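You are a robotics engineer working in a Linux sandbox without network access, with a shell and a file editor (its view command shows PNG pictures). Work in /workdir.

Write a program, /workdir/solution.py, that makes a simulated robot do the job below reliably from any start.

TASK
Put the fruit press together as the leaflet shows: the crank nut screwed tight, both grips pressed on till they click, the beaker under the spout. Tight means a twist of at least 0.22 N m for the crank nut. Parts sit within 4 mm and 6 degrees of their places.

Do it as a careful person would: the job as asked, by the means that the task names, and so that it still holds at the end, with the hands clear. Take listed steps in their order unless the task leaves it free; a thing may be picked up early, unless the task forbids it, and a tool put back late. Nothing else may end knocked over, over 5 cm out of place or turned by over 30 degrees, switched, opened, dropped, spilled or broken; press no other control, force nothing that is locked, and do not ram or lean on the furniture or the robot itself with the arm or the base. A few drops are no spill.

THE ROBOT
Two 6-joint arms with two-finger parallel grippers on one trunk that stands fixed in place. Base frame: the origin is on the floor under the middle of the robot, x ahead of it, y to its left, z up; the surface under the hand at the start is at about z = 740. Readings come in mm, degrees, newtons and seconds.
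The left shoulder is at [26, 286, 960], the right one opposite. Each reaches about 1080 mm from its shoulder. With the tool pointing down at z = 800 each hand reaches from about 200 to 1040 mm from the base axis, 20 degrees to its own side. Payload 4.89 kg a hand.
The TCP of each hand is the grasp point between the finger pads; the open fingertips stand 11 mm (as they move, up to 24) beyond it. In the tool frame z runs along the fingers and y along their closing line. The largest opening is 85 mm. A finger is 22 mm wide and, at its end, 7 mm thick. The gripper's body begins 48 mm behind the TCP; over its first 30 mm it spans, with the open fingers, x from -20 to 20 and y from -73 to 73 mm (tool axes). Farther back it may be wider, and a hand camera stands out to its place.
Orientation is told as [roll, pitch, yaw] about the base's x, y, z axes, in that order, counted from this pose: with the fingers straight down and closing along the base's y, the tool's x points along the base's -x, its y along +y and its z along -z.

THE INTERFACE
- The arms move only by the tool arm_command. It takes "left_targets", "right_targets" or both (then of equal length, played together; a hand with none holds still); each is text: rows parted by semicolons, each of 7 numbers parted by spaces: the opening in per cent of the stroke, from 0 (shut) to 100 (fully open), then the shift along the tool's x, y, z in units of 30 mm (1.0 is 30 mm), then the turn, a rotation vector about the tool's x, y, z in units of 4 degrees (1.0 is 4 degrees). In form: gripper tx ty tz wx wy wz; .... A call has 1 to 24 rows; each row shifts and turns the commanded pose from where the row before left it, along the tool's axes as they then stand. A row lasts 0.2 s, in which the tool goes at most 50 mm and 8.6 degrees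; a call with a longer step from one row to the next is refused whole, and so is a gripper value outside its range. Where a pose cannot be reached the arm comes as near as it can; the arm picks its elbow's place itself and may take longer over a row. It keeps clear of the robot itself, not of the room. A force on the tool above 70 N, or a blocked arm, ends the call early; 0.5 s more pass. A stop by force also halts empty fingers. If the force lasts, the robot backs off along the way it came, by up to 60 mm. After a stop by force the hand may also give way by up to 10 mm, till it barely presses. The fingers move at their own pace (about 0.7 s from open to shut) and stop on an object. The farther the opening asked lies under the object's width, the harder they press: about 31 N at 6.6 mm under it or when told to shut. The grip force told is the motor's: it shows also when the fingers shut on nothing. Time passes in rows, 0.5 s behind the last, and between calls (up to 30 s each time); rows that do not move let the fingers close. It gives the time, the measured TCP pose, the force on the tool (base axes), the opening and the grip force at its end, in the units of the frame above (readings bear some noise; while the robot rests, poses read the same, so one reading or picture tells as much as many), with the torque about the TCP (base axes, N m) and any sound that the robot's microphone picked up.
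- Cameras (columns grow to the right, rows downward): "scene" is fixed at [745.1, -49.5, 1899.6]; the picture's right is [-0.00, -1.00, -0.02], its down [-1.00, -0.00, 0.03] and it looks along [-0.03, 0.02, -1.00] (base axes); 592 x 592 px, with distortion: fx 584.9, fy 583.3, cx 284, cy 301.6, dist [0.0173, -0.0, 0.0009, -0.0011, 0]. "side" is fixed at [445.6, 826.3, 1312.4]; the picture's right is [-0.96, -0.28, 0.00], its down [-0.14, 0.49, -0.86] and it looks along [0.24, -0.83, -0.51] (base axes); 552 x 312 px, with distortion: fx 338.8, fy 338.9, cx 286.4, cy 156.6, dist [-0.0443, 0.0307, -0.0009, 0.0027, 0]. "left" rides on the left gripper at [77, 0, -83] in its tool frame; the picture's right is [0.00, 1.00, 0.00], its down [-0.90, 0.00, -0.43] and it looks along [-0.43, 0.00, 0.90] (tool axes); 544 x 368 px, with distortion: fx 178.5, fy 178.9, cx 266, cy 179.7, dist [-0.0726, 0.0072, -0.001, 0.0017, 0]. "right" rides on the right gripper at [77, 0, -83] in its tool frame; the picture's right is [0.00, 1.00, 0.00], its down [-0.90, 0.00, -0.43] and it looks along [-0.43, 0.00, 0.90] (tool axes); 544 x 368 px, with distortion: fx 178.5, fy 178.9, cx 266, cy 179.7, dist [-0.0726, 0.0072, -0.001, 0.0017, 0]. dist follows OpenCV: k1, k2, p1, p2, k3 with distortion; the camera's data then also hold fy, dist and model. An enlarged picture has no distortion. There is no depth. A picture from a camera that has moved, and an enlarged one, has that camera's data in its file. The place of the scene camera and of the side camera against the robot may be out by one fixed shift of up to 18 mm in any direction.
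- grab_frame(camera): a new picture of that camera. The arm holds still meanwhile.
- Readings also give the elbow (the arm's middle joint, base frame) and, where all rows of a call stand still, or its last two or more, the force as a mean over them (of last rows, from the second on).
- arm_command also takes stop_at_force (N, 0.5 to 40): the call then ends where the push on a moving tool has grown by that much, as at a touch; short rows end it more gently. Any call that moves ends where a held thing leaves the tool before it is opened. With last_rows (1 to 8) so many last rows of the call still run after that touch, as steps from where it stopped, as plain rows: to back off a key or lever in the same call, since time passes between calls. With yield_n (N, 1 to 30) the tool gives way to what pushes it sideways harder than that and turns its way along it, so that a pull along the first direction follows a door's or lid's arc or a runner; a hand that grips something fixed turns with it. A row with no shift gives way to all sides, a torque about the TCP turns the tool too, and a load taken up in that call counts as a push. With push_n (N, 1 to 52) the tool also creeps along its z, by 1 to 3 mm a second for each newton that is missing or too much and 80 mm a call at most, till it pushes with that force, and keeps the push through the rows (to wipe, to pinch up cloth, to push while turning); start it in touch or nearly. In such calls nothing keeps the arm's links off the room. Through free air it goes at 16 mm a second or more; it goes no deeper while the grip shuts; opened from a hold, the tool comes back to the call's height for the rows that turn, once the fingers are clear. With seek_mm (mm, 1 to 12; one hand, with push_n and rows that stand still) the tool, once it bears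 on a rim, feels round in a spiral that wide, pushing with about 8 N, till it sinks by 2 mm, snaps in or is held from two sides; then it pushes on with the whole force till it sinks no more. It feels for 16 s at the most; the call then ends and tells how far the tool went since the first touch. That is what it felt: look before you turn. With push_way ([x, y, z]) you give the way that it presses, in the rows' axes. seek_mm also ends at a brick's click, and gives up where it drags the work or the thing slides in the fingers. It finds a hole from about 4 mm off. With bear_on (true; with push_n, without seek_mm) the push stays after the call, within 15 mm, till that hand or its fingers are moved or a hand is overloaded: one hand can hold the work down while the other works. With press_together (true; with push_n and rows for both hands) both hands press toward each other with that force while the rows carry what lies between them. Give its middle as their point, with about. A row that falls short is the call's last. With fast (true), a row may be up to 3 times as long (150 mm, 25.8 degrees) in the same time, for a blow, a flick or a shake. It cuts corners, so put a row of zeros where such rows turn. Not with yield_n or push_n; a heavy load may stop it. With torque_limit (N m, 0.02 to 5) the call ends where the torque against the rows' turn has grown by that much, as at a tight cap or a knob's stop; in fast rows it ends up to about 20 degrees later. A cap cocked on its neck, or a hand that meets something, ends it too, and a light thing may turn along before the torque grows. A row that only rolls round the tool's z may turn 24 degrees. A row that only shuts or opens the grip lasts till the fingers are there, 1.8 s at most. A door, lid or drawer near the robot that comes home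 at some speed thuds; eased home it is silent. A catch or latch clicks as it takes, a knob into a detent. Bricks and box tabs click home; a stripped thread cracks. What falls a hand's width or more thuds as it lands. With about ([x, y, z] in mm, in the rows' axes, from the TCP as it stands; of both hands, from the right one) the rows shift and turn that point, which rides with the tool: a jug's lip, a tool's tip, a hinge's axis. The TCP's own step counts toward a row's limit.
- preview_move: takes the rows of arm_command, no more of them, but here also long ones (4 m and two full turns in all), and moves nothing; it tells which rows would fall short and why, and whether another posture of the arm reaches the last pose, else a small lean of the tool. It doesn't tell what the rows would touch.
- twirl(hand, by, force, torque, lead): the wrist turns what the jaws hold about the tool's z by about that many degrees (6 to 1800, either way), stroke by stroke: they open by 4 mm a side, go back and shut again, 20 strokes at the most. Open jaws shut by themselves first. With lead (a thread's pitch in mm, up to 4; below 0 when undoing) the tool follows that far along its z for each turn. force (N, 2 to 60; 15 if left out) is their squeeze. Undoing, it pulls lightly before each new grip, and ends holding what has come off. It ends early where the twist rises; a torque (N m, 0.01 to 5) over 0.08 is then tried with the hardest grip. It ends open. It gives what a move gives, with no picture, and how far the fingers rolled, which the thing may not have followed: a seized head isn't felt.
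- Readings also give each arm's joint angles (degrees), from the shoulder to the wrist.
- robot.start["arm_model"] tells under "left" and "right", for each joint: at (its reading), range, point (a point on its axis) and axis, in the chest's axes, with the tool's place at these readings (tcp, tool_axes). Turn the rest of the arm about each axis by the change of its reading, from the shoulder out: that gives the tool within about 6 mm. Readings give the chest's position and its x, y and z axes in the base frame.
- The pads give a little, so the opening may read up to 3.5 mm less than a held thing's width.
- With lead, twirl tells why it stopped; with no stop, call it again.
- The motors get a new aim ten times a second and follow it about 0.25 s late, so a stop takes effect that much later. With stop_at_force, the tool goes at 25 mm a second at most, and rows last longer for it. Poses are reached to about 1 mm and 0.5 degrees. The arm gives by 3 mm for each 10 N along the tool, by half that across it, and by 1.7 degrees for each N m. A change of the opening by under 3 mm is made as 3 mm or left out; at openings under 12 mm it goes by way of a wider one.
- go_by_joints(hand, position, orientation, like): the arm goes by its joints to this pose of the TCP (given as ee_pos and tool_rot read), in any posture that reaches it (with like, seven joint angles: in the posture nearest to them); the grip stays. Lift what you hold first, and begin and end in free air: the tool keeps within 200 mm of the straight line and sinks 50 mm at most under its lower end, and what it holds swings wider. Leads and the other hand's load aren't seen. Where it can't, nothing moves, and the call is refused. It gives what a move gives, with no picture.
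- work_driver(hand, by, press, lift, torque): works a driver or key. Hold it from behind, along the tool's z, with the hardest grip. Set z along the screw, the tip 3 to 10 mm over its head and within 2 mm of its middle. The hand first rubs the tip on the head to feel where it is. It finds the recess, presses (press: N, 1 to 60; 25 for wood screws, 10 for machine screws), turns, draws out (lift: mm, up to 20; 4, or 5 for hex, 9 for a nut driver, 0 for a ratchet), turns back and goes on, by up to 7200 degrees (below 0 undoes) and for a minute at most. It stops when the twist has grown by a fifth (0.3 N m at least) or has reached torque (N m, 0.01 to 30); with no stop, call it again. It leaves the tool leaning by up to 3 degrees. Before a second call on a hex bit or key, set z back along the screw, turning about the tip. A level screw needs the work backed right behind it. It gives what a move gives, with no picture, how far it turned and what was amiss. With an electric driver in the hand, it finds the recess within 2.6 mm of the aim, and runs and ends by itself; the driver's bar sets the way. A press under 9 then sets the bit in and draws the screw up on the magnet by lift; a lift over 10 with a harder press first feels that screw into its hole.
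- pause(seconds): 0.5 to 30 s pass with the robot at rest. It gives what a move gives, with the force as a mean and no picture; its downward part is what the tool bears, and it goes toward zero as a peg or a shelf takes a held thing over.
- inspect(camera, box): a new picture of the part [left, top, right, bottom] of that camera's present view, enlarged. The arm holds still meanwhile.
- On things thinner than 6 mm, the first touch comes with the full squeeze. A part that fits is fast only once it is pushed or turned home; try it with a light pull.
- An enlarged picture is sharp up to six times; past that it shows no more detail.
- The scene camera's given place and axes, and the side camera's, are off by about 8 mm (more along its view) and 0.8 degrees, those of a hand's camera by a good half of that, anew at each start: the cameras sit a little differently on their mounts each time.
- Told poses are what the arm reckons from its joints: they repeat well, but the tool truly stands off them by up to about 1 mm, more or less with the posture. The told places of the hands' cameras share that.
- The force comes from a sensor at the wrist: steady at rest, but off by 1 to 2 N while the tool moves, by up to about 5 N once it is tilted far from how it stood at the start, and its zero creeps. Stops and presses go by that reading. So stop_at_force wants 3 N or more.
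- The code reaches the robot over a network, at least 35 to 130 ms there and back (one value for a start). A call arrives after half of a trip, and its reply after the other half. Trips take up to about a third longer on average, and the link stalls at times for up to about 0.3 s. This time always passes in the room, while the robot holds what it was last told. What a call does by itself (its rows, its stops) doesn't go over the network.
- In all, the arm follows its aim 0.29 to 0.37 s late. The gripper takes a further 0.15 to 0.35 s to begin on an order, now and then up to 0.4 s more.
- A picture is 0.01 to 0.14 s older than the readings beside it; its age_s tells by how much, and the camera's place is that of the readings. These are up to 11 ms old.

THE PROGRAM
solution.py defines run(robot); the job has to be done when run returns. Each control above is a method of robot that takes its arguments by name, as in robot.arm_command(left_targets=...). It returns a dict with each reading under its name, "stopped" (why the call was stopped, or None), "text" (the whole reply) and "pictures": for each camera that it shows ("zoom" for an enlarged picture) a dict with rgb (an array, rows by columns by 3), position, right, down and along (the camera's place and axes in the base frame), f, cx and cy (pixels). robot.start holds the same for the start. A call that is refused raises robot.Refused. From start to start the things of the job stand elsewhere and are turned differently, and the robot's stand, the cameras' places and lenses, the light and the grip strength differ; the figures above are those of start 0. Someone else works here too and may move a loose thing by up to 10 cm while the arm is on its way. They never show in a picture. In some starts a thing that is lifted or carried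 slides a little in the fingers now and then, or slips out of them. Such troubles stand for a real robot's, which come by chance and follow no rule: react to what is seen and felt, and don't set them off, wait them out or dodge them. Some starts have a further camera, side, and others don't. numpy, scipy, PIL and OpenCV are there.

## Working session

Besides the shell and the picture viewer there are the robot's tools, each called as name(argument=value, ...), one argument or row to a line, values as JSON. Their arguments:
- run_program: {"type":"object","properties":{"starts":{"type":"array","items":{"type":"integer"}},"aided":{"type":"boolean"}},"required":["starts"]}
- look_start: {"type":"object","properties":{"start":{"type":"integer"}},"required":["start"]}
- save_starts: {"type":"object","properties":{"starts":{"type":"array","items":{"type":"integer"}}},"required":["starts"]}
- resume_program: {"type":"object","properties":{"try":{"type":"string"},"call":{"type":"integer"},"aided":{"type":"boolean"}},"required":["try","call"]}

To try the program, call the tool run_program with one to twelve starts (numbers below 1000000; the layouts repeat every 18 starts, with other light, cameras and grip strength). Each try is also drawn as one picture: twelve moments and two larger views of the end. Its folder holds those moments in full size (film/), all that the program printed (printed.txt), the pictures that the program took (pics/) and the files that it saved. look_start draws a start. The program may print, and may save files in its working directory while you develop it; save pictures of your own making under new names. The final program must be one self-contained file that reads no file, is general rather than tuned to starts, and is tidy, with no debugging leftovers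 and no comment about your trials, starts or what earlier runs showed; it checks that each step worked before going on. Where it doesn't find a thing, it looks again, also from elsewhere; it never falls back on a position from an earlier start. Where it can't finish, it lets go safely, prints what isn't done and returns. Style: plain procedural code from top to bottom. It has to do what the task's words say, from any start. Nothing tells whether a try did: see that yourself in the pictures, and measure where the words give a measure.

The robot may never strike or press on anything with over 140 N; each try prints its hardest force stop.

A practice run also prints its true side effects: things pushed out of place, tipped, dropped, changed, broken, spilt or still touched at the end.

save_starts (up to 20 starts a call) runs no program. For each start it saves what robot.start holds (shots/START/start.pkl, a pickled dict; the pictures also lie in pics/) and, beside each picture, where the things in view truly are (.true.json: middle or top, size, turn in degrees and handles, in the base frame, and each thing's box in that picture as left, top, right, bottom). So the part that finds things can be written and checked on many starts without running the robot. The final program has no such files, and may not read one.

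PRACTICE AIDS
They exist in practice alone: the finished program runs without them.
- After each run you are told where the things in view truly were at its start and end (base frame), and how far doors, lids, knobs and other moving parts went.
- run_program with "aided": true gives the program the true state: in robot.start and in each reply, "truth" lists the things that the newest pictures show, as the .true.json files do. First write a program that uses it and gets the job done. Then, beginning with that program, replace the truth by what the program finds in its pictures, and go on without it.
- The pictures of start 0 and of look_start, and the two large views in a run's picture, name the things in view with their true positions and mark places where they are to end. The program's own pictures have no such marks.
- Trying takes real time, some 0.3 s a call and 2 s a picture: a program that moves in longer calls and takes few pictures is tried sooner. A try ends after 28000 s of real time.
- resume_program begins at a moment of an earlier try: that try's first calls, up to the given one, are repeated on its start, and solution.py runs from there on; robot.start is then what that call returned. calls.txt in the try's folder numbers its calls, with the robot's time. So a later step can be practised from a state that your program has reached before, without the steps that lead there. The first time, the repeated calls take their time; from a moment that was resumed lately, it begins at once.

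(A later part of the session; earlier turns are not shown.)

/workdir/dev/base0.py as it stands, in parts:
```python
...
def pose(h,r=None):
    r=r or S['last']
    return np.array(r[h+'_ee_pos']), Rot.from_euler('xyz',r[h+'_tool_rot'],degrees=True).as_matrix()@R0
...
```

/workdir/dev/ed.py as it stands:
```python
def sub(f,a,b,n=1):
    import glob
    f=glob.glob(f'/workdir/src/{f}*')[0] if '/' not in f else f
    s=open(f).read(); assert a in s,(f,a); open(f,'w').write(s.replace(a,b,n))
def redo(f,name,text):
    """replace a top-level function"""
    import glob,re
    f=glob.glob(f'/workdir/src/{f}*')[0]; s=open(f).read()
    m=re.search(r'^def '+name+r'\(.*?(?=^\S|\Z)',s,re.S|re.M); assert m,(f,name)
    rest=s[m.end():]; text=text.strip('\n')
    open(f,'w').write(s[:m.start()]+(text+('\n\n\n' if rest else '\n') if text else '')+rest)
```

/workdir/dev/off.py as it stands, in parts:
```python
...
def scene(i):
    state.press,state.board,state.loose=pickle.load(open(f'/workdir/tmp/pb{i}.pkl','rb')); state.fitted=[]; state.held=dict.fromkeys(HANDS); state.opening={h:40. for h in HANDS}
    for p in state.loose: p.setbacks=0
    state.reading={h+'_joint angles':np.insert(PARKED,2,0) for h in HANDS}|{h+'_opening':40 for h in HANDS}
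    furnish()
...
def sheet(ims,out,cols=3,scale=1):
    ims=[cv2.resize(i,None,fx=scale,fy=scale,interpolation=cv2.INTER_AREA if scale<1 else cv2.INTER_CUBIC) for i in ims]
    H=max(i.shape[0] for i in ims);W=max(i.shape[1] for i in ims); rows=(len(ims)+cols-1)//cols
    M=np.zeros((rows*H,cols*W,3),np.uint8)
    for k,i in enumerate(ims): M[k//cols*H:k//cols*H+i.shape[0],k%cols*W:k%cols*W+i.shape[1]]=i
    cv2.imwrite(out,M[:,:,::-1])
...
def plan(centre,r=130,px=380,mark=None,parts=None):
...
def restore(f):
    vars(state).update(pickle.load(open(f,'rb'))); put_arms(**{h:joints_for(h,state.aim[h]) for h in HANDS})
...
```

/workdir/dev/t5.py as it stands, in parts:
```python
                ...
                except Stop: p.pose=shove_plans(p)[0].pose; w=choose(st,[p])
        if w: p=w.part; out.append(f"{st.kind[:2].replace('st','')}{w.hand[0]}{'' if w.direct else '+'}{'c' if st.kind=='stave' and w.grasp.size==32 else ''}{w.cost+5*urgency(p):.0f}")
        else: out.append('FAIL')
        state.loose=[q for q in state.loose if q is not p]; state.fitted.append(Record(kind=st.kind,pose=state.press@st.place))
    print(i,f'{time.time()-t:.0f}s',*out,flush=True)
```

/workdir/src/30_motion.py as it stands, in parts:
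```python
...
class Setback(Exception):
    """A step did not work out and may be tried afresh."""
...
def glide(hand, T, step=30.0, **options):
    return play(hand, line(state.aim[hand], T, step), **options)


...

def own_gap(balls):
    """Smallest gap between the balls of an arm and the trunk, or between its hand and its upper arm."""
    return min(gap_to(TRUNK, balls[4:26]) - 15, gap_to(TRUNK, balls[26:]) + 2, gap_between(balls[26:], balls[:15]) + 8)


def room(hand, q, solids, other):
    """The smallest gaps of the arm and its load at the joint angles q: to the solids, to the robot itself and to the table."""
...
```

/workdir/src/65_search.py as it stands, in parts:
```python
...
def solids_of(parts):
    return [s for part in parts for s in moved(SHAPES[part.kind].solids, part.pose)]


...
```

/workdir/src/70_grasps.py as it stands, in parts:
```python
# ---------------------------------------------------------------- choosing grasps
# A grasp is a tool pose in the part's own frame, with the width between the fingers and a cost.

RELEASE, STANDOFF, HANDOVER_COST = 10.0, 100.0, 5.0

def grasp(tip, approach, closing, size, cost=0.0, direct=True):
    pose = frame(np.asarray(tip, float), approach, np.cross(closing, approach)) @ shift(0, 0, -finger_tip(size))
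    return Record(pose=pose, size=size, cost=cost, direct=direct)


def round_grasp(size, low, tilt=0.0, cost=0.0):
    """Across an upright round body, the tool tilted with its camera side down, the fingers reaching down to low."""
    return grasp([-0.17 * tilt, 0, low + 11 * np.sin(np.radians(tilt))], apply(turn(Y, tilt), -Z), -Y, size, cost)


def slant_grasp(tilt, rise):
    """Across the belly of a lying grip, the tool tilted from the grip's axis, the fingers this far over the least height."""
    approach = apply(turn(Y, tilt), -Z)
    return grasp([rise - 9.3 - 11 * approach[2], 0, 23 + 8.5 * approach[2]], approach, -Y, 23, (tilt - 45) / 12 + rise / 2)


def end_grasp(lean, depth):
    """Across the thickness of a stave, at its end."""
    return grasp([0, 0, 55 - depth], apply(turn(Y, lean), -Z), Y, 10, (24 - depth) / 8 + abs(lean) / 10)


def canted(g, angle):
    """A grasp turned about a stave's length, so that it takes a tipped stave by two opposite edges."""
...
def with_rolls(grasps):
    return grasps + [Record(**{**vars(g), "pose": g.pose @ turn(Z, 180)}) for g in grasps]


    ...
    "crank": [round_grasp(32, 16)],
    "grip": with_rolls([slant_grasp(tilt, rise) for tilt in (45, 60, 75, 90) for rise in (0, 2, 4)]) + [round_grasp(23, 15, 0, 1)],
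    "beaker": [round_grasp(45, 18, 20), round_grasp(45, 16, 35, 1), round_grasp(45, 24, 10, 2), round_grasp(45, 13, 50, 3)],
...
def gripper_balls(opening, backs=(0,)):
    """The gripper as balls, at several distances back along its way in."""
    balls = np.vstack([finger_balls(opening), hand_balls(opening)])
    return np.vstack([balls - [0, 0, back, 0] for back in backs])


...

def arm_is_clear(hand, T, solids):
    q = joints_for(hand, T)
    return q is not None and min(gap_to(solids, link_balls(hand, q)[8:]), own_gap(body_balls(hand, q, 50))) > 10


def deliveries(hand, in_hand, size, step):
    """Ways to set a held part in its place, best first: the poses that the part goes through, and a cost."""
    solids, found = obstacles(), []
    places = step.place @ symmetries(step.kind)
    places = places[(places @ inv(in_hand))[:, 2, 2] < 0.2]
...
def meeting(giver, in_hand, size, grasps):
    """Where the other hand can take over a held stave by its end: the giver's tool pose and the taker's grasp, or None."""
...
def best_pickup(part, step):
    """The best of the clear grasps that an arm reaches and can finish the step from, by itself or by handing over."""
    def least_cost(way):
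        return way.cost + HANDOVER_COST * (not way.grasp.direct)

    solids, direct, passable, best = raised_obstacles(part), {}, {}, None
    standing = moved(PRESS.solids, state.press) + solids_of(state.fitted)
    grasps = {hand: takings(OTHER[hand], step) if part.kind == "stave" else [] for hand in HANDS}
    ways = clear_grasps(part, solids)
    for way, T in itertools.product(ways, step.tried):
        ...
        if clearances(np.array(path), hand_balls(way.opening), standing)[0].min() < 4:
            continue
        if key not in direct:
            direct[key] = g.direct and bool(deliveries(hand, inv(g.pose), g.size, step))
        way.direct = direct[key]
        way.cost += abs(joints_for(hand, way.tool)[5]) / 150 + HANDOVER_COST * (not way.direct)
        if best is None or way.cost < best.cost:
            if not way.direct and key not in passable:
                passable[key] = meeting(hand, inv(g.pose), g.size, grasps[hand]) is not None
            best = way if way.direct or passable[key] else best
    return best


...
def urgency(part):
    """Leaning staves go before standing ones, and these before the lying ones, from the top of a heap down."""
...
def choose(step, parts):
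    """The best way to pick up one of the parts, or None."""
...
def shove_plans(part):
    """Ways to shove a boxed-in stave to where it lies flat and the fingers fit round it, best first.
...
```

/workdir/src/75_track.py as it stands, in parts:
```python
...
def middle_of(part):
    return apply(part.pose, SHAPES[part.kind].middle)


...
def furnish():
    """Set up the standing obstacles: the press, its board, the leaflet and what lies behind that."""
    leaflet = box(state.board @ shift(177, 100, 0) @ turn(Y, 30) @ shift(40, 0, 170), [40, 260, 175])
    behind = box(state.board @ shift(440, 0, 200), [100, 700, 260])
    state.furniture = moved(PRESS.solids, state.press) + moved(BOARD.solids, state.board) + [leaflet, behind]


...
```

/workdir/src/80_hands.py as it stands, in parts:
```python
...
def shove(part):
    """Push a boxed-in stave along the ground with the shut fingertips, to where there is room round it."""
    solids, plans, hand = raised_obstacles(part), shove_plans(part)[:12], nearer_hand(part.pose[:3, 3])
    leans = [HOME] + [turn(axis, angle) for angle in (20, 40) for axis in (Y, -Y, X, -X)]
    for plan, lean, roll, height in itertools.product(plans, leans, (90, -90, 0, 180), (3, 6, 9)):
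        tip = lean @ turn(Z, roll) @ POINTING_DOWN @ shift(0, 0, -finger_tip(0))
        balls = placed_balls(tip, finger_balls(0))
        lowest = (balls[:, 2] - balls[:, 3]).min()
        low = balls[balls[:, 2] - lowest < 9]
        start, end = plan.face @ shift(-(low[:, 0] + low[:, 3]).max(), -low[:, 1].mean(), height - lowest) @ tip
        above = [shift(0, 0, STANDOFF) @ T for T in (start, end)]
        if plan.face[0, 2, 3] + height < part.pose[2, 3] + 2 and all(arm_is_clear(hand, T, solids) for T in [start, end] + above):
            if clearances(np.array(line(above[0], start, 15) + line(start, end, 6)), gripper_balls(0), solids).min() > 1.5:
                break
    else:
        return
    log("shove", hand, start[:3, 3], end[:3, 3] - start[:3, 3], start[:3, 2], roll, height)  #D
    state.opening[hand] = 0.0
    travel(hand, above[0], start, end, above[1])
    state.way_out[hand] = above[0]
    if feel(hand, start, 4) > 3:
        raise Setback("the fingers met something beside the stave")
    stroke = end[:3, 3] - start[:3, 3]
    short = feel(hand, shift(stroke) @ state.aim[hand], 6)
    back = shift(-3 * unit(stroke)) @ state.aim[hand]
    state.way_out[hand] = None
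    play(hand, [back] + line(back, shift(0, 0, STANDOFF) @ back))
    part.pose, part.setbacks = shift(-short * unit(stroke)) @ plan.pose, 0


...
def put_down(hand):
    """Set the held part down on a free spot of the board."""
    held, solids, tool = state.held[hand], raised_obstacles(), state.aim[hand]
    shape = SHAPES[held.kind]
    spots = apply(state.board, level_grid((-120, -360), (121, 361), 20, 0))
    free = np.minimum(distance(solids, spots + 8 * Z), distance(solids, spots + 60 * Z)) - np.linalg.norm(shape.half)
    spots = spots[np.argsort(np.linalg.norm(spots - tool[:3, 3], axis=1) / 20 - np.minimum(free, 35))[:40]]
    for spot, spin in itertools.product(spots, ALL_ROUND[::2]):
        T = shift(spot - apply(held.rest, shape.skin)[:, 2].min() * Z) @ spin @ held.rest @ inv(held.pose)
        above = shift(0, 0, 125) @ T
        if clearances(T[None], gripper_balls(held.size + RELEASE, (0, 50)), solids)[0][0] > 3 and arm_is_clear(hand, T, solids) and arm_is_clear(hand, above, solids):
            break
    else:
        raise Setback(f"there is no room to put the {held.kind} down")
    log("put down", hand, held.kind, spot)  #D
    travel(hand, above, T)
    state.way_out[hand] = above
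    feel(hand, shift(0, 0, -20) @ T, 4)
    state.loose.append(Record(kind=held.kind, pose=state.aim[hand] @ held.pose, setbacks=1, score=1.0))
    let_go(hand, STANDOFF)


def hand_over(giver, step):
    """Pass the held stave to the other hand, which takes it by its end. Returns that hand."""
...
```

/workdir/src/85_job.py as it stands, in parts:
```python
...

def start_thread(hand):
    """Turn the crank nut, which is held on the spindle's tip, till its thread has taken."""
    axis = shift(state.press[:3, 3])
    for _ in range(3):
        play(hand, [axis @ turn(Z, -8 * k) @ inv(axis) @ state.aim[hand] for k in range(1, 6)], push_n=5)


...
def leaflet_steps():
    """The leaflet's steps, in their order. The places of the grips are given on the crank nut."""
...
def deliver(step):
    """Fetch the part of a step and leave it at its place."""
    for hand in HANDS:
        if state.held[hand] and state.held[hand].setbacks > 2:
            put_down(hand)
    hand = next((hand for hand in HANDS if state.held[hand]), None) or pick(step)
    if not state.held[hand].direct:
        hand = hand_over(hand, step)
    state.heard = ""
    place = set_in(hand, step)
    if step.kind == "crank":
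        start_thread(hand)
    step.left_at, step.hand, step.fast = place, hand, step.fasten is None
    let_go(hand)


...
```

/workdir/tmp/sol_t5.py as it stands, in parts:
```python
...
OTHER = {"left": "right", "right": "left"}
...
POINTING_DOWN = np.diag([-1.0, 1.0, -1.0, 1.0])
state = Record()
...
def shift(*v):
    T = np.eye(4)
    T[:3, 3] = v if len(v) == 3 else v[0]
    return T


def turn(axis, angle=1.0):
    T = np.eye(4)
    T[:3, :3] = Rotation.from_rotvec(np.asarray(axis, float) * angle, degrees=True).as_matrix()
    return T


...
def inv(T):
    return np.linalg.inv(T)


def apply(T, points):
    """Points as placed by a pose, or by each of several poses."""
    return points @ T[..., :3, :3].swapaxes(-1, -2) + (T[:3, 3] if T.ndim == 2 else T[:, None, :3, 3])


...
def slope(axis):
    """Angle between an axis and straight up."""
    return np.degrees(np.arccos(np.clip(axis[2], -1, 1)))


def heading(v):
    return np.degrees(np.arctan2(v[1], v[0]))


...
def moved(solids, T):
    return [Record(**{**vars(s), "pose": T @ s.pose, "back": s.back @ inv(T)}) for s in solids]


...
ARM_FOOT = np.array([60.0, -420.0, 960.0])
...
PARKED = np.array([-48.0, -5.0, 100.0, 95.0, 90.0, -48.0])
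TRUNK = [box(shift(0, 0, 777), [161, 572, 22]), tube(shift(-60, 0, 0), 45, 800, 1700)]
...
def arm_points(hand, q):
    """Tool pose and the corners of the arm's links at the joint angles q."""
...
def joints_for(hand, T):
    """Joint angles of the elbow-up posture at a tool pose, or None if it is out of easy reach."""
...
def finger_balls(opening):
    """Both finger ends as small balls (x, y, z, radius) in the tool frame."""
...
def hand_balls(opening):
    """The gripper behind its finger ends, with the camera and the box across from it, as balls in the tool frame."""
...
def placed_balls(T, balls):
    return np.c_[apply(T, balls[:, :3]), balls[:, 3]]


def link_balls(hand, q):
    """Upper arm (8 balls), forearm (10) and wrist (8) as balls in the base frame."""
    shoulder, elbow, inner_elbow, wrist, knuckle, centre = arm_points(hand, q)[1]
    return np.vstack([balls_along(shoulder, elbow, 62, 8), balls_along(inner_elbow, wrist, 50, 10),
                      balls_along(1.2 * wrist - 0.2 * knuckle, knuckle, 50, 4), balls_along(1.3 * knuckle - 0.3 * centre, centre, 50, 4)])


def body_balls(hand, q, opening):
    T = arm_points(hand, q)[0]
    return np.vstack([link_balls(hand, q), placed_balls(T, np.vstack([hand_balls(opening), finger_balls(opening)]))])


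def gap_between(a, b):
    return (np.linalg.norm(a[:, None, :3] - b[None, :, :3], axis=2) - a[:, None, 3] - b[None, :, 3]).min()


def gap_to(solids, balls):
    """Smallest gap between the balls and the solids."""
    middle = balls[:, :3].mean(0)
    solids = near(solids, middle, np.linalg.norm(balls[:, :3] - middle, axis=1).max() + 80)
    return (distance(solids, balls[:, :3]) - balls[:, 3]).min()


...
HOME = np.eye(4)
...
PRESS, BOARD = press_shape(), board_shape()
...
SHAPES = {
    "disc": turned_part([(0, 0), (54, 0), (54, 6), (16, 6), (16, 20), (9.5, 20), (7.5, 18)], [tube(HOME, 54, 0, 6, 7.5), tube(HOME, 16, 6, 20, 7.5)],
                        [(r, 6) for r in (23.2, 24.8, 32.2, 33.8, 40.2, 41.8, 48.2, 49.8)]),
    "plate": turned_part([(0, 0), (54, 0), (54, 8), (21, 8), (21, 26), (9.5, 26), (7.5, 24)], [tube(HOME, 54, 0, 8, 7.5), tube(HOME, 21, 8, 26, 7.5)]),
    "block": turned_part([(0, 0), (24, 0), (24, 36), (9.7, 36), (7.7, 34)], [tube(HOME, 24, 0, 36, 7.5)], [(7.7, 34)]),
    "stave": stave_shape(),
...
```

```bash
cd /workdir && export OMP_NUM_THREADS=1 && cat > tmp/s45b.py <<'EOF'
exec(open('/workdir/dev/off.py').read())
restore('/workdir/runs/020_start45/state13.pkl')
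p=[p for p in state.loose if p.kind=='stave'][0]
slab=moved(BOARD.solids[:1],state.board)
for x,z in ((217.7,767.5),(215.54,767.5),(215.54,770.5),(215.54,773.5),(217.7,772)):
  for roll in (90,-90):
    T=shift(x,370,z)@turn(Y,40)@turn(Z,roll)@POINTING_DOWN
    b=placed_balls(T,gripper_balls(0)); q=joints_for('left',T)
    print(x,z,roll,T[:3,2],'slab',round(gap_to(slab,b),1),'low',round((b[:,2]-b[:,3]).min()-739.13,1),'stave',round(gap_to(solids_of([p]),b),1),q, None if q is None else own_gap(body_balls('left',q,50)))
print(finger_balls(0)[:27])
EOF
python tmp/s45b.py
```

```text
217.7 767.5 90 [-0.64  0.   -0.77] slab 4.2 low 5.5 stave -4.1 [-15.92   8.8  149.54 119.44 100.15  77.68] 21.176827848742477
217.7 767.5 -90 [-0.64  0.   -0.77] slab 4.2 low 5.5 stave -4.1 [ -15.92    8.8   149.54  119.44  100.15 -102.32] 21.176827848705074
215.54 767.5 90 [-0.64  0.   -0.77] slab 5.8 low 5.5 stave -4.1 [-16.04   8.57 149.88 119.56 100.23  77.58] 19.01682784874245
215.54 767.5 -90 [-0.64  0.   -0.77] slab 5.8 low 5.5 stave -4.1 [ -16.04    8.57  149.88  119.56  100.23 -102.42] 19.01682784870505
215.54 770.5 90 [-0.64  0.   -0.77] slab 7.9 low 8.5 stave -4.1 [-16.04   7.82 149.76 118.7  100.23  77.58] 19.016827848742764
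215.54 770.5 -90 [-0.64  0.   -0.77] slab 7.9 low 8.5 stave -4.1 [ -16.04    7.82  149.76  118.7   100.23 -102.42] 19.01682784870536
215.54 773.5 90 [-0.64  0.   -0.77] slab 9.8 low 11.5 stave -2.3 [-16.04   7.09 149.64 117.84 100.23  77.58] 19.01682784874268
215.54 773.5 -90 [-0.64  0.   -0.77] slab 9.8 low 11.5 stave -2.3 [ -16.04    7.09  149.64  117.84  100.23 -102.42] 19.016827848705276
217.7 772 90 [-0.64  0.   -0.77] slab 7.1 low 10.0 stave -3.7 [-15.92   7.69 149.36 118.16 100.15  77.68] 21.176827848742818
217.7 772 -90 [-0.64  0.   -0.77] slab 7.1 low 10.0 stave -3.7 [ -15.92    7.69  149.36  118.16  100.15 -102.32] 21.176827848705415
[[ -8.    3.6  21.    3.6]
 [ -4.    3.6  21.    3.6]
 [  0.    3.6  21.    3.6]
 [  4.    3.6  21.    3.6]
 [  8.    3.6  21.    3.6]
 [ -8.    3.6  16.2   3.6]
 [ -4.    3.6  16.2   3.6]
 [  0.    3.6  16.2   3.6]
 [  4.    3.6  16.2   3.6]
 [  8.    3.6  16.2   3.6]
 [-10.5   0.5  23.7   0.5]
 [ -3.5   0.5  23.7   0.5]
 [  3.5   0.5  23.7   0.5]
 [ 10.5   0.5  23.7   0.5]
 [-10.5   6.5  23.7   0.5]
 [ -3.5   6.5  23.7   0.5]
 [  3.5   6.5  23.7   0.5]
 [ 10.5   6.5  23.7   0.5]
 [ -5.    6.3  12.2   6.3]
 [  0.    6.3  12.2   6.3]
 [  5.    6.3  12.2   6.3]
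 [ -5.    6.3   6.2   6.3]
 [  0.    6.3   6.2   6.3]
 [  5.    6.3   6.2   6.3]
 [ -5.    6.3   0.2   6.3]
 [  0.    6.3   0.2   6.3]
 [  5.    6.3   0.2   6.3]]
```

```bash
cd /workdir && export OMP_NUM_THREADS=1 && cat > tmp/e1.py <<'EOF'
exec(open('/workdir/dev/ed.py').read())
sub('80',"for plan, lean, roll, height in itertools.product(plans, leans, (90, -90, 0, 180), (3, 6, 9)):","for plan, height, lean, roll in itertools.product(plans, (3, 6, 9), leans, (90, -90, 0, 180)):")
sub('80',"low = balls[balls[:, 2] - lowest < 9]","low = balls[balls[:, 2] - lowest + height < top + 2 - plan.face[0, 2, 3]]")
sub('80',"""    leans = [HOME] + [turn(axis, angle) for angle in (20, 40)""","""    top = apply(part.pose, SHAPES["stave"].skin)[:, 2].max()
    leans = [HOME] + [turn(axis, angle) for angle in (20, 40)""")
EOF
python tmp/e1.py; python tmp/s45.py
```

```text
shove left [217.8  362.04 767.53] [  0.1  117.82   0.  ] [-0.64  0.   -0.77] -90 3
gap to stave 2.811193065682329 [12.  3.] [np.float64(0.8), np.float64(-1.2), np.float64(-3.2), np.float64(-5.2), np.float64(-8.3)]
0.654090404510498
```

```bash
cd /workdir && export OMP_NUM_THREADS=1 && cat > tmp/dist.py <<'EOF'
exec(open('/workdir/dev/off.py').read())
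ims=[]
rows={}
for i in range(18):
    scene(i)
    print(i,'press',state.press[:3,3].round(),round(heading(state.press[:3,0])),'board',round(heading(state.board[:3,0]),1), ' '.join(f"{p.kind[:2]}{apply(inv(state.board),middle_of(p))[:2].round().astype(int).tolist()}{'' if slope(p.pose[:3,2])<8 else 't%d'%slope(p.pose[:3,2])}".replace(' ','') for p in sorted(state.loose,key=lambda p:p.kind) if p.kind!='stave'))
    ims.append(plan(state.board[:3,3],r=520,px=520)[140:400])
sheet(ims,'/workdir/tmp/a.png',3)
EOF
python tmp/dist.py
```

```text
0 press [800. -19. 752.] -180 board -0.0 be[-154,46] bl[-55,-147] bl[-25,-280] cr[-120,-225] di[95,-200] gr[-161,-461]t85 gr[95,-448]t84 ho[46,286] pl[95,-350] wa[-115,-336]
1 press [700.  80. 751.] 180 board -0.1 be[107,193] bl[-12,-138] bl[-34,-218] cr[-120,-226] di[95,-201] gr[34,-396]t82 gr[-148,-354]t83 ho[75,330] pl[129,-366] wa[-65,-409]
2 press [451.  29. 751.] 180 board -0.0 be[-13,211] bl[-32,-153] bl[-25,-280] cr[-119,-169] di[142,-179] gr[-163,-401]t85 gr[-120,-387]t80 ho[75,330] pl[169,-352] wa[-16,-416]
3 press [750.  29. 751.] 180 board 0.0 be[22,148] bl[-24,-306] bl[-48,-161] cr[-151,-240] di[87,-223] gr[-174,-471]t84 gr[-69,-369]t85 ho[75,329] pl[95,-350] wa[-87,-434]t33
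4 press [750. 130. 752.] 180 board 0.1 be[122,191] bl[-54,-143] bl[-129,-284] cr[-151,-26] di[51,-219] gr[-164,-394]t84 gr[-61,-352]t84 ho[75,330] pl[114,-378] wa[-27,-433]t38
5 press [500.  80. 752.] 180 board -0.0 be[92,180] bl[-61,-145] bl[-33,-246] cr[-120,-226] di[155,-207] gr[-168,-413]t82 gr[-88,-339]t81 ho[75,330] pl[96,-351] wa[-24,-436]t31
6 press [800.  79. 752.] 180 board -0.1 be[123,206] bl[-58,-308] bl[-34,-171] cr[-138,-184] di[101,-171] gr[-66,-444]t84 gr[-23,-410]t78 ho[75,330] pl[141,-356] wa[-152,-396]
7 press [801.  80. 751.] 180 board 0.1 be[114,152] bl[-34,-289] bl[-25,-191] cr[-120,-226] di[105,-222] gr[48,-402]t85 gr[-160,-351]t87 ho[75,330] pl[148,-379] wa[-47,-355]
8 press [749. 130. 753.] 180 board -0.0 be[32,191] bl[-19,-159] bl[-28,-258] cr[-115,-246] di[129,-221] gr[-120,-335] gr[-160,-408]t82 ho[75,330] pl[152,-379] wa[-18,-437]t27
9 press [450.  29. 752.] 180 board 0.0 be[101,181] bl[-44,-294] bl[-25,-190] cr[-132,-245] di[95,-200] gr[-88,-493]t86 gr[-140,-421]t82 ho[75,330] pl[183,-359]t12 wa[-25,-369]
10 press [550.  80. 752.] -180 board 0.1 be[135,177] bl[-24,-280] bl[-41,-167] cr[-140,-255] di[146,-233] gr[-151,-493]t83 gr[-169,-379]t85 ho[75,330] pl[139,-378] wa[-24,-371]
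11 press [500.  80. 752.] 180 board -0.0 be[111,136] bl[-47,-197] bl[-12,-319] cr[-120,-225] di[121,-204] gr[-1,-420]t81 gr[-76,-396]t86 ho[75,330] pl[130,-378] wa[-133,-391]
12 press [550.  30. 752.] 180 board -0.1 be[105,175] bl[29,-305] bl[-3,-224] cr[-122,-273] di[95,-200] gr[-161,-374]t83 gr[-42,-382]t86 ho[75,330] pl[154,-359] wa[17,-419]
13 press [700.  80. 752.] 180 board -0.0 be[23,157] bl[-54,-293] bl[-54,-148] cr[-120,-225] di[164,-196] gr[-164,-339]t83 gr[-45,-463]t82 ho[57,325] pl[95,-350] wa[-25,-370]
14 press [451.  30. 751.] 180 board -0.0 be[103,153] bl[-60,-210] bl[-57,-280] cr[-150,-164] di[143,-220] gr[-100,-419]t86 gr[-164,-410]t82 ho[75,330] pl[79,-371] wa[-71,-362]
15 press [449.  80. 752.] 180 board -0.0 be[122,140] bl[-46,-259] bl[-21,-145] cr[-144,-91] di[95,-200] gr[-10,-347]t82 gr[-136,-415]t84 ho[75,330] pl[144,-353] wa[-75,-405]
16 press [500.  80. 752.] -180 board 0.0 be[89,180] bl[-55,-209] bl[-38,-292] cr[-120,-224] di[71,-164] gr[-161,-355]t82 gr[-89,-418]t83 ho[75,330] pl[119,-366] wa[-18,-419]
17 press [650.  30. 752.] -180 board -0.1 be[74,187] bl[-23,-208] bl[49,-182] cr[-163,-76] di[-124,-221] gr[-73,-396]t85 gr[-78,-350]t84 ho[75,330] pl[95,-350] wa[-25,-370]
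```

View /workdir/tmp/a.png

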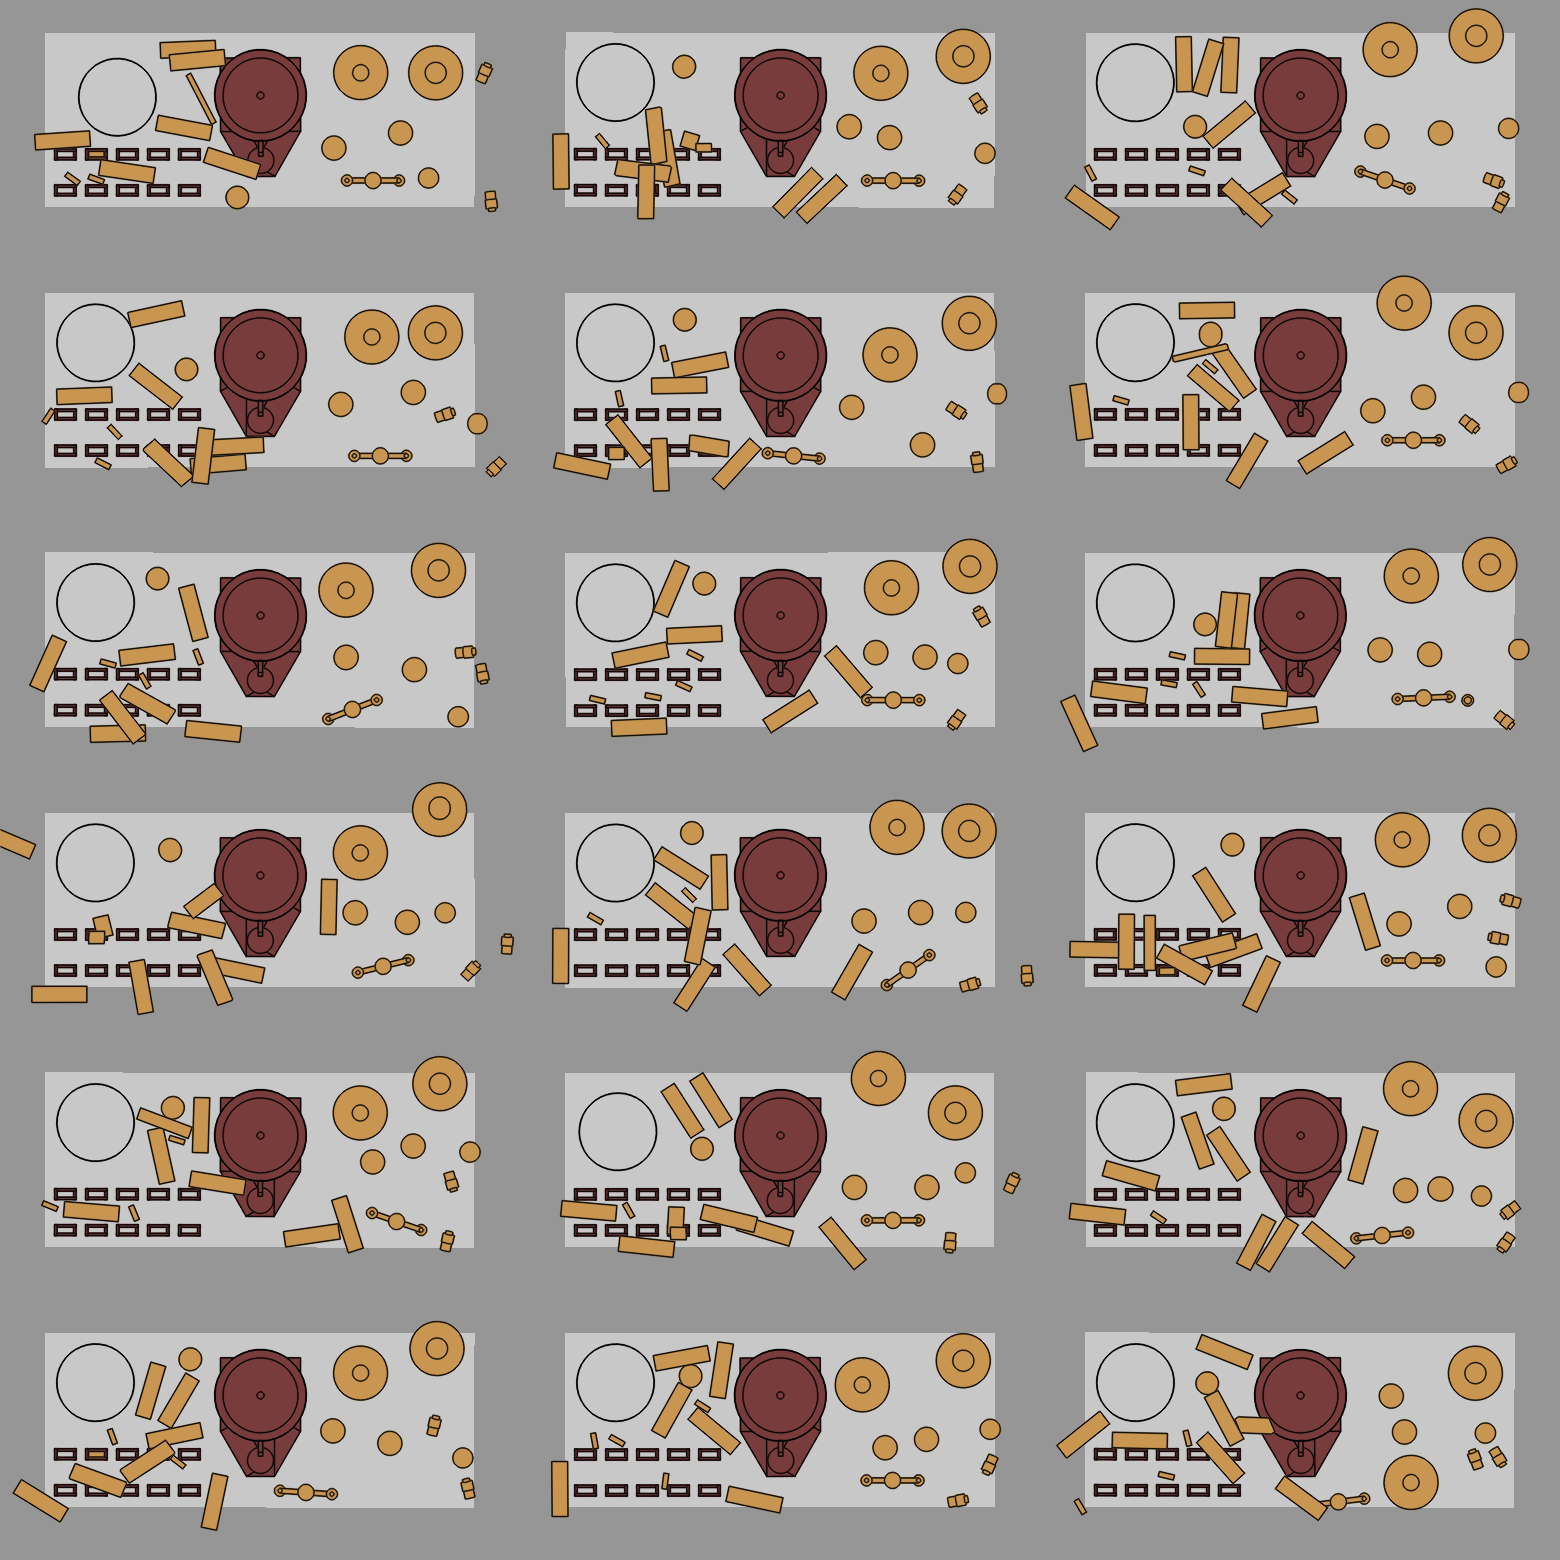

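```bash
cd /workdir && export OMP_NUM_THREADS=1 && cat > tmp/q.py <<'EOF'
exec(open('/workdir/dev/off.py').read())
for q in ([64.6,48,61.3,19.3,161.5,0],[60.6,44.1,65,22.8,158.3,2.7],[0,10,100,90,150,0],[0,10,100,90,140,0],[0,10,100,90,130,0],[0,10,100,90,120,0],[0,10,100,90,90,0],[0,10,100,90,150,90],[0,10,100,90,20,0]):
    b=body_balls('right',np.array(q,float),85); n=len(hand_balls(85))
    cam=b[26+n-10:26+n-7]; cam=placed_balls(arm_points('right',np.array(q,float))[0],hand_balls(85)[-3:])
    print(q, round(own_gap(b),1), [round(gap_between(cam,b[k:k+1]),0) for k in range(14,22)], round(gap_between(b[26:],b[15:20]),1))
EOF
python tmp/q.py; grep -h "not there" runs/0{15,16,17,18,19,20}_start*/log.txt | grep -v "start50" | cut -c1-200 | awk '{$1="";print}' | sort | uniq | grep -vE "\[ ?(2[0-9][0-9]|3[0-3][0-9])\.[0-9 ]* -3" | head -30
```

```text
[64.6, 48, 61.3, 19.3, 161.5, 0] 29.0 [np.float64(21.0), np.float64(-19.0), np.float64(-47.0), np.float64(-29.0), np.float64(-26.0), np.float64(-19.0), np.float64(19.0), np.float64(66.0)] -46.6
[60.6, 44.1, 65, 22.8, 158.3, 2.7] 23.5 [np.float64(15.0), np.float64(-22.0), np.float64(-41.0), np.float64(-18.0), np.float64(-14.0), np.float64(-12.0), np.float64(22.0), np.float64(66.0)] -41.2
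[0, 10, 100, 90, 150, 0] 93.0 [np.float64(85.0), np.float64(47.0), np.float64(15.0), np.float64(-4.0), np.float64(2.0), np.float64(-1.0), np.float64(25.0), np.float64(66.0)] -4.0
[0, 10, 100, 90, 140, 0] 103.8 [np.float64(96.0), np.float64(61.0), np.float64(33.0), np.float64(18.0), np.float64(26.0), np.float64(16.0), np.float64(32.0), np.float64(66.0)] 15.9
[0, 10, 100, 90, 130, 0] 116.2 [np.float64(108.0), np.float64(76.0), np.float64(52.0), np.float64(39.0), np.float64(49.0), np.float64(33.0), np.float64(40.0), np.float64(66.0)] 33.5
[0, 10, 100, 90, 120, 0] 129.6 [np.float64(122.0), np.float64(92.0), np.float64(70.0), np.float64(59.0), np.float64(72.0), np.float64(51.0), np.float64(48.0), np.float64(66.0)] 40.3
[0, 10, 100, 90, 90, 0] 170.6 [np.float64(163.0), np.float64(139.0), np.float64(122.0), np.float64(114.0), np.float64(132.0), np.float64(98.0), np.float64(75.0), np.float64(66.0)] 50.0
[0, 10, 100, 90, 150, 90] 133.8 [np.float64(193.0), np.float64(154.0), np.float64(118.0), np.float64(86.0), np.float64(95.0), np.float64(81.0), np.float64(83.0), np.float64(102.0)] 19.8
[0, 10, 100, 90, 20, 0] 162.8 [np.float64(225.0), np.float64(207.0), np.float64(194.0), np.float64(188.0), np.float64(213.0), np.float64(163.0), np.float64(114.0), np.float64(66.0)] 26.5
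 not there [ 407.6 89.1 1014.6] [16.5 20.4 44.3 -7.2 -1. 6.3] [ 64.6 48. 61.3 19.3 161.5 -0. ] [ 60.6 44.1 65. 22.8 158.3 2.7] time: 1460.3
 not there [ 407.6 89.1 1014.6] [16.5 20.4 44.3 -7.2 -1. 6.3] [ 64.6 48. 61.3 19.3 161.5 -0. ] [ 60.6 44.1 65. 22.8 158.3 2.7] time: 1462.9
 not there [ 407.6 89.1 1014.6] [16.5 20.5 44.4 -7.2 -1. 6.3] [ 64.6 48. 61.3 19.3 161.5 -0. ] [ 60.6 44.1 65. 22.8 158.3 2.8] time: 1457.6
 not there [209.6 493.4 902.2] [-0. -6.6 4.7 -0.8 2.3 1.4] [-77.3 -35.7 146.9 85.8 91. -49.3] [-73.7 -34. 146.7 86.3 91.6 -47.3] time: 1176.0grep: runs/015_start*/log.txt: No such file or directory
```

```bash
cd /workdir && export OMP_NUM_THREADS=1 && cat > tmp/e1.py <<'EOF'
exec(open('/workdir/dev/ed.py').read())
redo('30','own_gap','''
def own_gap(balls):
    """Smallest gap between the balls of an arm and the trunk, or between its hand and its own links."""
    hand = balls[26:]
    return min(gap_to(TRUNK, balls[4:26]) - 15, gap_to(TRUNK, hand) + 2, gap_between(hand, balls[:15]) + 8, gap_between(hand, balls[15:20]) + 20)
''')
redo('70','arm_is_clear','''
def arm_is_clear(hand, T, solids):
    """Whether an arm reaches a tool pose with its links clear of the solids, of the robot itself and of the other arm when that is parked."""
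    q = joints_for(hand, T)
    if q is None:
        return False
    body = body_balls(hand, q, 50)
    return min(gap_to(solids, body[8:26]), own_gap(body), gap_between(body, link_balls(OTHER[hand], PARKED)[:8])) > 10
''')
redo('70','slant_grasp','''
def slant_grasp(tilt, rise):
    """Across the belly of a lying grip, the tool tilted from the grip's axis, the fingers this far over the least height."""
    approach = apply(turn(Y, tilt), -Z)
    return grasp([rise - 9.3 + 11 * abs(approach[2]), 0, 23 + 8.5 * approach[2]], approach, -Y, 23, (tilt - 45) / 12 + rise / 2, tilt <= 90)


def grip_grasps():
    """Across the belly of a lying or a standing grip, and from end to end of a lying one."""
    lying = [slant_grasp(tilt, rise) for tilt in range(45, 136, 15) for rise in (0, 2, 4)] + [grasp([-2, 0, 19.2], -X, Z, 38.5, 7, False)]
    return with_rolls(lying) + [round_grasp(23, 15, 0, 1), round_grasp(23, 17, 30, 3)]
''')
sub('70','''with_rolls([slant_grasp(tilt, rise) for tilt in (45, 60, 75, 90) for rise in (0, 2, 4)]) + [round_grasp(23, 15, 0, 1)],''','grip_grasps(),')
sub('70','RELEASE, STANDOFF, HANDOVER_COST = 10.0, 100.0, 5.0','RELEASE, STANDOFF, REGRASP_COST = 10.0, 100.0, 5.0')
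sub('70','HANDOVER_COST','REGRASP_COST',9)
sub('70','''passable[key] = meeting(hand, inv(g.pose), g.size, grasps[hand]) is not None''','''passable[key] = not g.direct if part.kind != "stave" else meeting(hand, inv(g.pose), g.size, grasps[hand]) is not None''')
sub('70','''can finish the step from, by itself or by handing over."""''','''can finish the step from, at once or after the part is grasped anew."""''')
sub('70','''# A grasp is a tool pose in the part's own frame, with the width between the fingers and a cost.''','''# A grasp is a tool pose in the part's own frame, with the width between the fingers and a cost.
# A direct one may set the part in its place; after any other the part is handed over or put down and grasped anew.''')
sub('80','''    spots = spots[np.argsort(np.linalg.norm(spots - tool[:3, 3], axis=1) / 20 - np.minimum(free, 35))[:40]]''',
'''    cramped = np.maximum(380 - np.hypot(spots[:, 0] - ARM_FOOT[0], np.abs(spots[:, 1]) + ARM_FOOT[1]), 0)
    spots = spots[np.argsort(np.linalg.norm(spots - tool[:3, 3], axis=1) / 20 + cramped / 5 - np.minimum(free, 35))[:40]]''')
sub('80','"""Set the held part down on a free spot of the board."""','"""Set the held part down on a free spot of the board that is easy to reach."""')
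sub('85','''    if not state.held[hand].direct:
        hand = hand_over(hand, step)
''','''    if not state.held[hand].direct and step.kind == "stave":
        hand = hand_over(hand, step)
    if not state.held[hand].direct:
        put_down(hand)
        raise Setback(f"the {step.kind} has to be grasped anew")
''')
EOF
python tmp/e1.py
cat > tmp/s50.py <<'EOF'
exec(open('/workdir/dev/off.py').read())
restore('/workdir/runs/020_start50/state18.pkl')
st=leaflet_steps()[18]; st.place=inv(state.press)@[p for p in state.fitted if p.kind=='crank'][0].pose@st.place
p=[p for p in state.loose if p.kind=='grip'][0]
print(p.pose)
P=p.pose.copy(); c=middle_of(p)
for yaw in range(0,360,30):
    p.pose=shift(c)@turn(Z,yaw)@shift(-c)@P; t=time.time(); w=choose(st,[p])
    print(round(heading(p.pose[:3,2])), w and (w.hand,w.direct,w.grasp.size,round(w.cost,1),round(slope(-w.tool[:3,2])),joints_for(w.hand,w.tool).round()),round(time.time()-t,1))
EOF
python tmp/s50.py
```

```text
[[  -0.07   -0.54   -0.84  251.2 ]
 [   0.16   -0.83    0.53 -390.83]
 [  -0.98   -0.09    0.15  759.91]
 [   0.      0.      0.      1.  ]]
148 ('right', False, 23, np.float64(14.8), 39, array([-34.,   4., 150., 116.,  91.,  -1.])) 0.1
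178 ('right', False, 23, np.float64(13.0), 24, array([-22.,  -5., 157., 129.,  98., -18.])) 0.1
-152 ('right', False, 23, np.float64(14.9), 39, array([ -4.,   8., 147., 121., 109., -26.])) 0.1
-122 ('right', False, 23, np.float64(15.0), 39, array([  8.,   7., 152., 132., 118., -43.])) 0.1
-92 ('right', False, 38.5, np.float64(15.2), 31, array([-13.,   3., 150., 124., 103.,  -5.])) 0.1
-62 ('right', True, 23, np.float64(3.5), 36, array([-52.,  -3., 157., 117.,  84.,   8.])) 0.1
-32 ('right', True, 23, np.float64(3.4), 36, array([-34.,   3., 150., 117.,  91.,  -1.])) 0.1
-2 ('right', True, 23, np.float64(3.5), 36, array([-18.,   6., 147., 118.,  99., -13.])) 0.1
28 ('right', True, 23, np.float64(3.6), 36, array([ -4.,   7., 147., 122., 108., -26.])) 0.1
58 ('right', True, 23, np.float64(3.7), 36, array([  8.,   6., 152., 133., 117., -44.])) 0.1
88 ('right', True, 23, np.float64(5.7), 39, array([ 14.,   7., 154., 138., 122., -74.])) 0.2
118 ('right', False, 23, np.float64(14.8), 39, array([-52.,  -2., 157., 117.,  84.,   8.])) 0.1
```

```bash
cd /workdir && export OMP_NUM_THREADS=1 && cat > tmp/e1.py <<'EOF'
exec(open('/workdir/dev/ed.py').read())
sub('85','''        start_thread(hand)
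    step.left_at''','''        start_thread(hand)
    if step.kind == "hoop":
        glide(hand, shift(0, 0, 3) @ state.aim[hand])  # takes the inner finger off the staves before it opens
    step.left_at''')
EOF
python tmp/e1.py
cat > dev/t6.py <<'EOF'
# offline planner on layouts moved to other bench positions: args like 3:450:30[:seed]
exec(open('/workdir/dev/off.py').read())
class Stop(Exception): pass
def travel(hand,*T): raise Stop
def log(*a): pass
for arg in sys.argv[1:]:
    i,*pos=map(int,arg.split(':')); scene(i); out=[]; t=time.time()
    if pos:
        D=shift(pos[0]-state.press[0,3],pos[1]-state.press[1,3],0)
        state.press,state.board=D@state.press,D@state.board
        for p in state.loose: p.pose=D@p.pose
        furnish()
    for st in leaflet_steps():
        if st.kind=='grip': st.place=inv(state.press)@[p for p in state.fitted if p.kind=='crank'][0].pose@turn(Z,20*i)@st.place
        c=[p for p in state.loose if p.kind==st.kind]; w=choose(st,c)
        if w is None:
            p=max(c,key=urgency); out.append(st.kind[:2]+'!'+str(middle_of(p).round().astype(int).tolist()).replace(' ','')+str(len(c)))
            st.dearest_grasp+=4
            if st.kind=='stave':
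                for k in range(2):
                    plans=shove_plans(p)
                    try: shove(p); out.append('NOSHOVE'); break
                    except Stop: p.pose=plans[0].pose; w=choose(st,[p])
                    if w: break
            if w is None: st.dearest_grasp=60; w=choose(st,c); out.append('DEAR')
        if w: p=w.part; out.append(f"{st.kind[:2].replace('st','')}{w.hand[0]}{'' if w.direct else '+'}{'c' if st.kind=='stave' and w.grasp.size==32 else ''}{w.cost+5*urgency(p):.0f}")
        else: out.append('FAIL')
        state.loose=[q for q in state.loose if q is not p]; state.fitted.append(Record(kind=st.kind,pose=state.press@st.place))
    print(arg,f'{time.time()-t:.0f}s',*out,flush=True)
EOF
(python dev/t6.py 0 1 2 3 4 5 6 7 8 > tmp/t6a.txt 2>&1 &  python dev/t6.py 9 10 11 12 13 14 15 16 17 > tmp/t6b.txt 2>&1; wait); cat tmp/t6a.txt tmp/t6b.txt
```

```text
0 49s dir4 plr4 blr4 blr2 l4 l+7 l5 l+9 l+8 l+8 l+10 l+9 l+10 st![648,248,757]1 l+8 hol2 war2 crr2 grr4 grr6 bel3
1 28s dir4 plr4 blr5 blr2 l+10 l2 l3 l+9 l+9 l+8 l+9 r+11 r+11 l+17 hol2 war2 crr2 grr4 grr4 bel3
2 32s dir4 plr4 blr5 blr2 l3 l3 l4 l+8 l+8 l+8 l+8 l+10 l+9 l+11 hol2 war2 crr2 grr5 grr9 bel3
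3 36s dir4 plr4 blr5 blr2 l2 l2 l2 l+9 l+8 l+8 l+11 l+19 l+20 l+8 hol2 war4 crr2 grr4 grr4 bel3
4 31s dir4 plr4 blr5 blr5 l4 l3 l2 l2 l+8 l+8 l+8 l+9 l+8 l+10 hol2 war5 crl4 grr4 grr4 bel3
5 36s dir4 plr4 blr4 blr2 l2 l2 l+8 l+7 l+8 l+9 l+11 r+10 l+10 l+10 hol2 war4 crr2 grr4 grr5 bel3
6 43s dir4 plr4 blr5 blr5 l2 l2 l2 l+8 l+8 l+8 l+9 l+11 l+11 l+14 hol2 war5 crl8 grr4 grr+16 bel3
7 40s dir4 plr4 blr5 blr5 l2 l2 l2 l2 l+8 r+9 r+9 l+9 l+12 l+c20 hol2 war5 crl9 grr4 grr4 bel3
8 31s dir4 plr4 blr5 blr5 l2 l2 l2 l+8 l+9 l+13 l+12 l+c13 l+18 st![595,493,759]1 l+9 hol2 war5 crl10 grr3 grr4 bel3
9 48s dir4 plr3 blr5 blr2 l+9 l+10 l5 l+9 l+9 r+8 l+8 l+10 l+8 st![212,431,751]1 l+10 hol2 war2 crr2 grr3 grr4 bel3
10 55s dir4 plr3 blr5 blr2 l2 l2 l+8 l+10 l+9 l+8 l+9 r+9 l+12 l+16 hol2 war4 crr2 grr4 grr+13 bel3
11 36s dir4 plr4 blr5 blr2 l3 l+9 l+10 l+8 l+9 l+8 r+8 l+7 l+8 l+11 hol2 war5 crr2 grr4 grr4 bel3
12 46s dir4 plr4 blr5 blr2 l2 l3 l2 r+8 r+8 l+11 l+10 l+9 l+13 st![397,368,757]1 l+9 hol2 war2 crr2 grr3 grr5 bel3
13 29s dir4 plr3 blr5 blr2 l+9 l3 l2 l+8 r+8 l+8 l+8 l+9 l+11 l+c16 hol2 war2 crr2 grr4 grr4 bel3
14 70s dir4 plr4 blr5 blr2 l2 r+7 l+9 l+10 l+9 l+11 r+12 l+16 l+8 l+17 hol2 war5 crr2 grr9 grr+15 bel3
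15 32s dir4 plr4 blr5 blr2 l2 l2 l2 l+8 l+9 l+8 l+8 l+8 l+9 l+13 hol2 war6 crr2 grr4 grr4 bel3
16 36s dir4 plr4 blr5 blr2 l2 l2 l2 l2 l+8 l+8 l+9 l+c12 l+13 l+c18 hol2 war2 crr2 grr6 grr6 bel3
17 26s dir4 plr4 blr5 blr2 l+10 l2 l2 l2 l+8 r+9 l+8 l+8 l+9 st![560,351,757]1 l+8 hol2 war2 crr2 grr4 grr5 bel3
```

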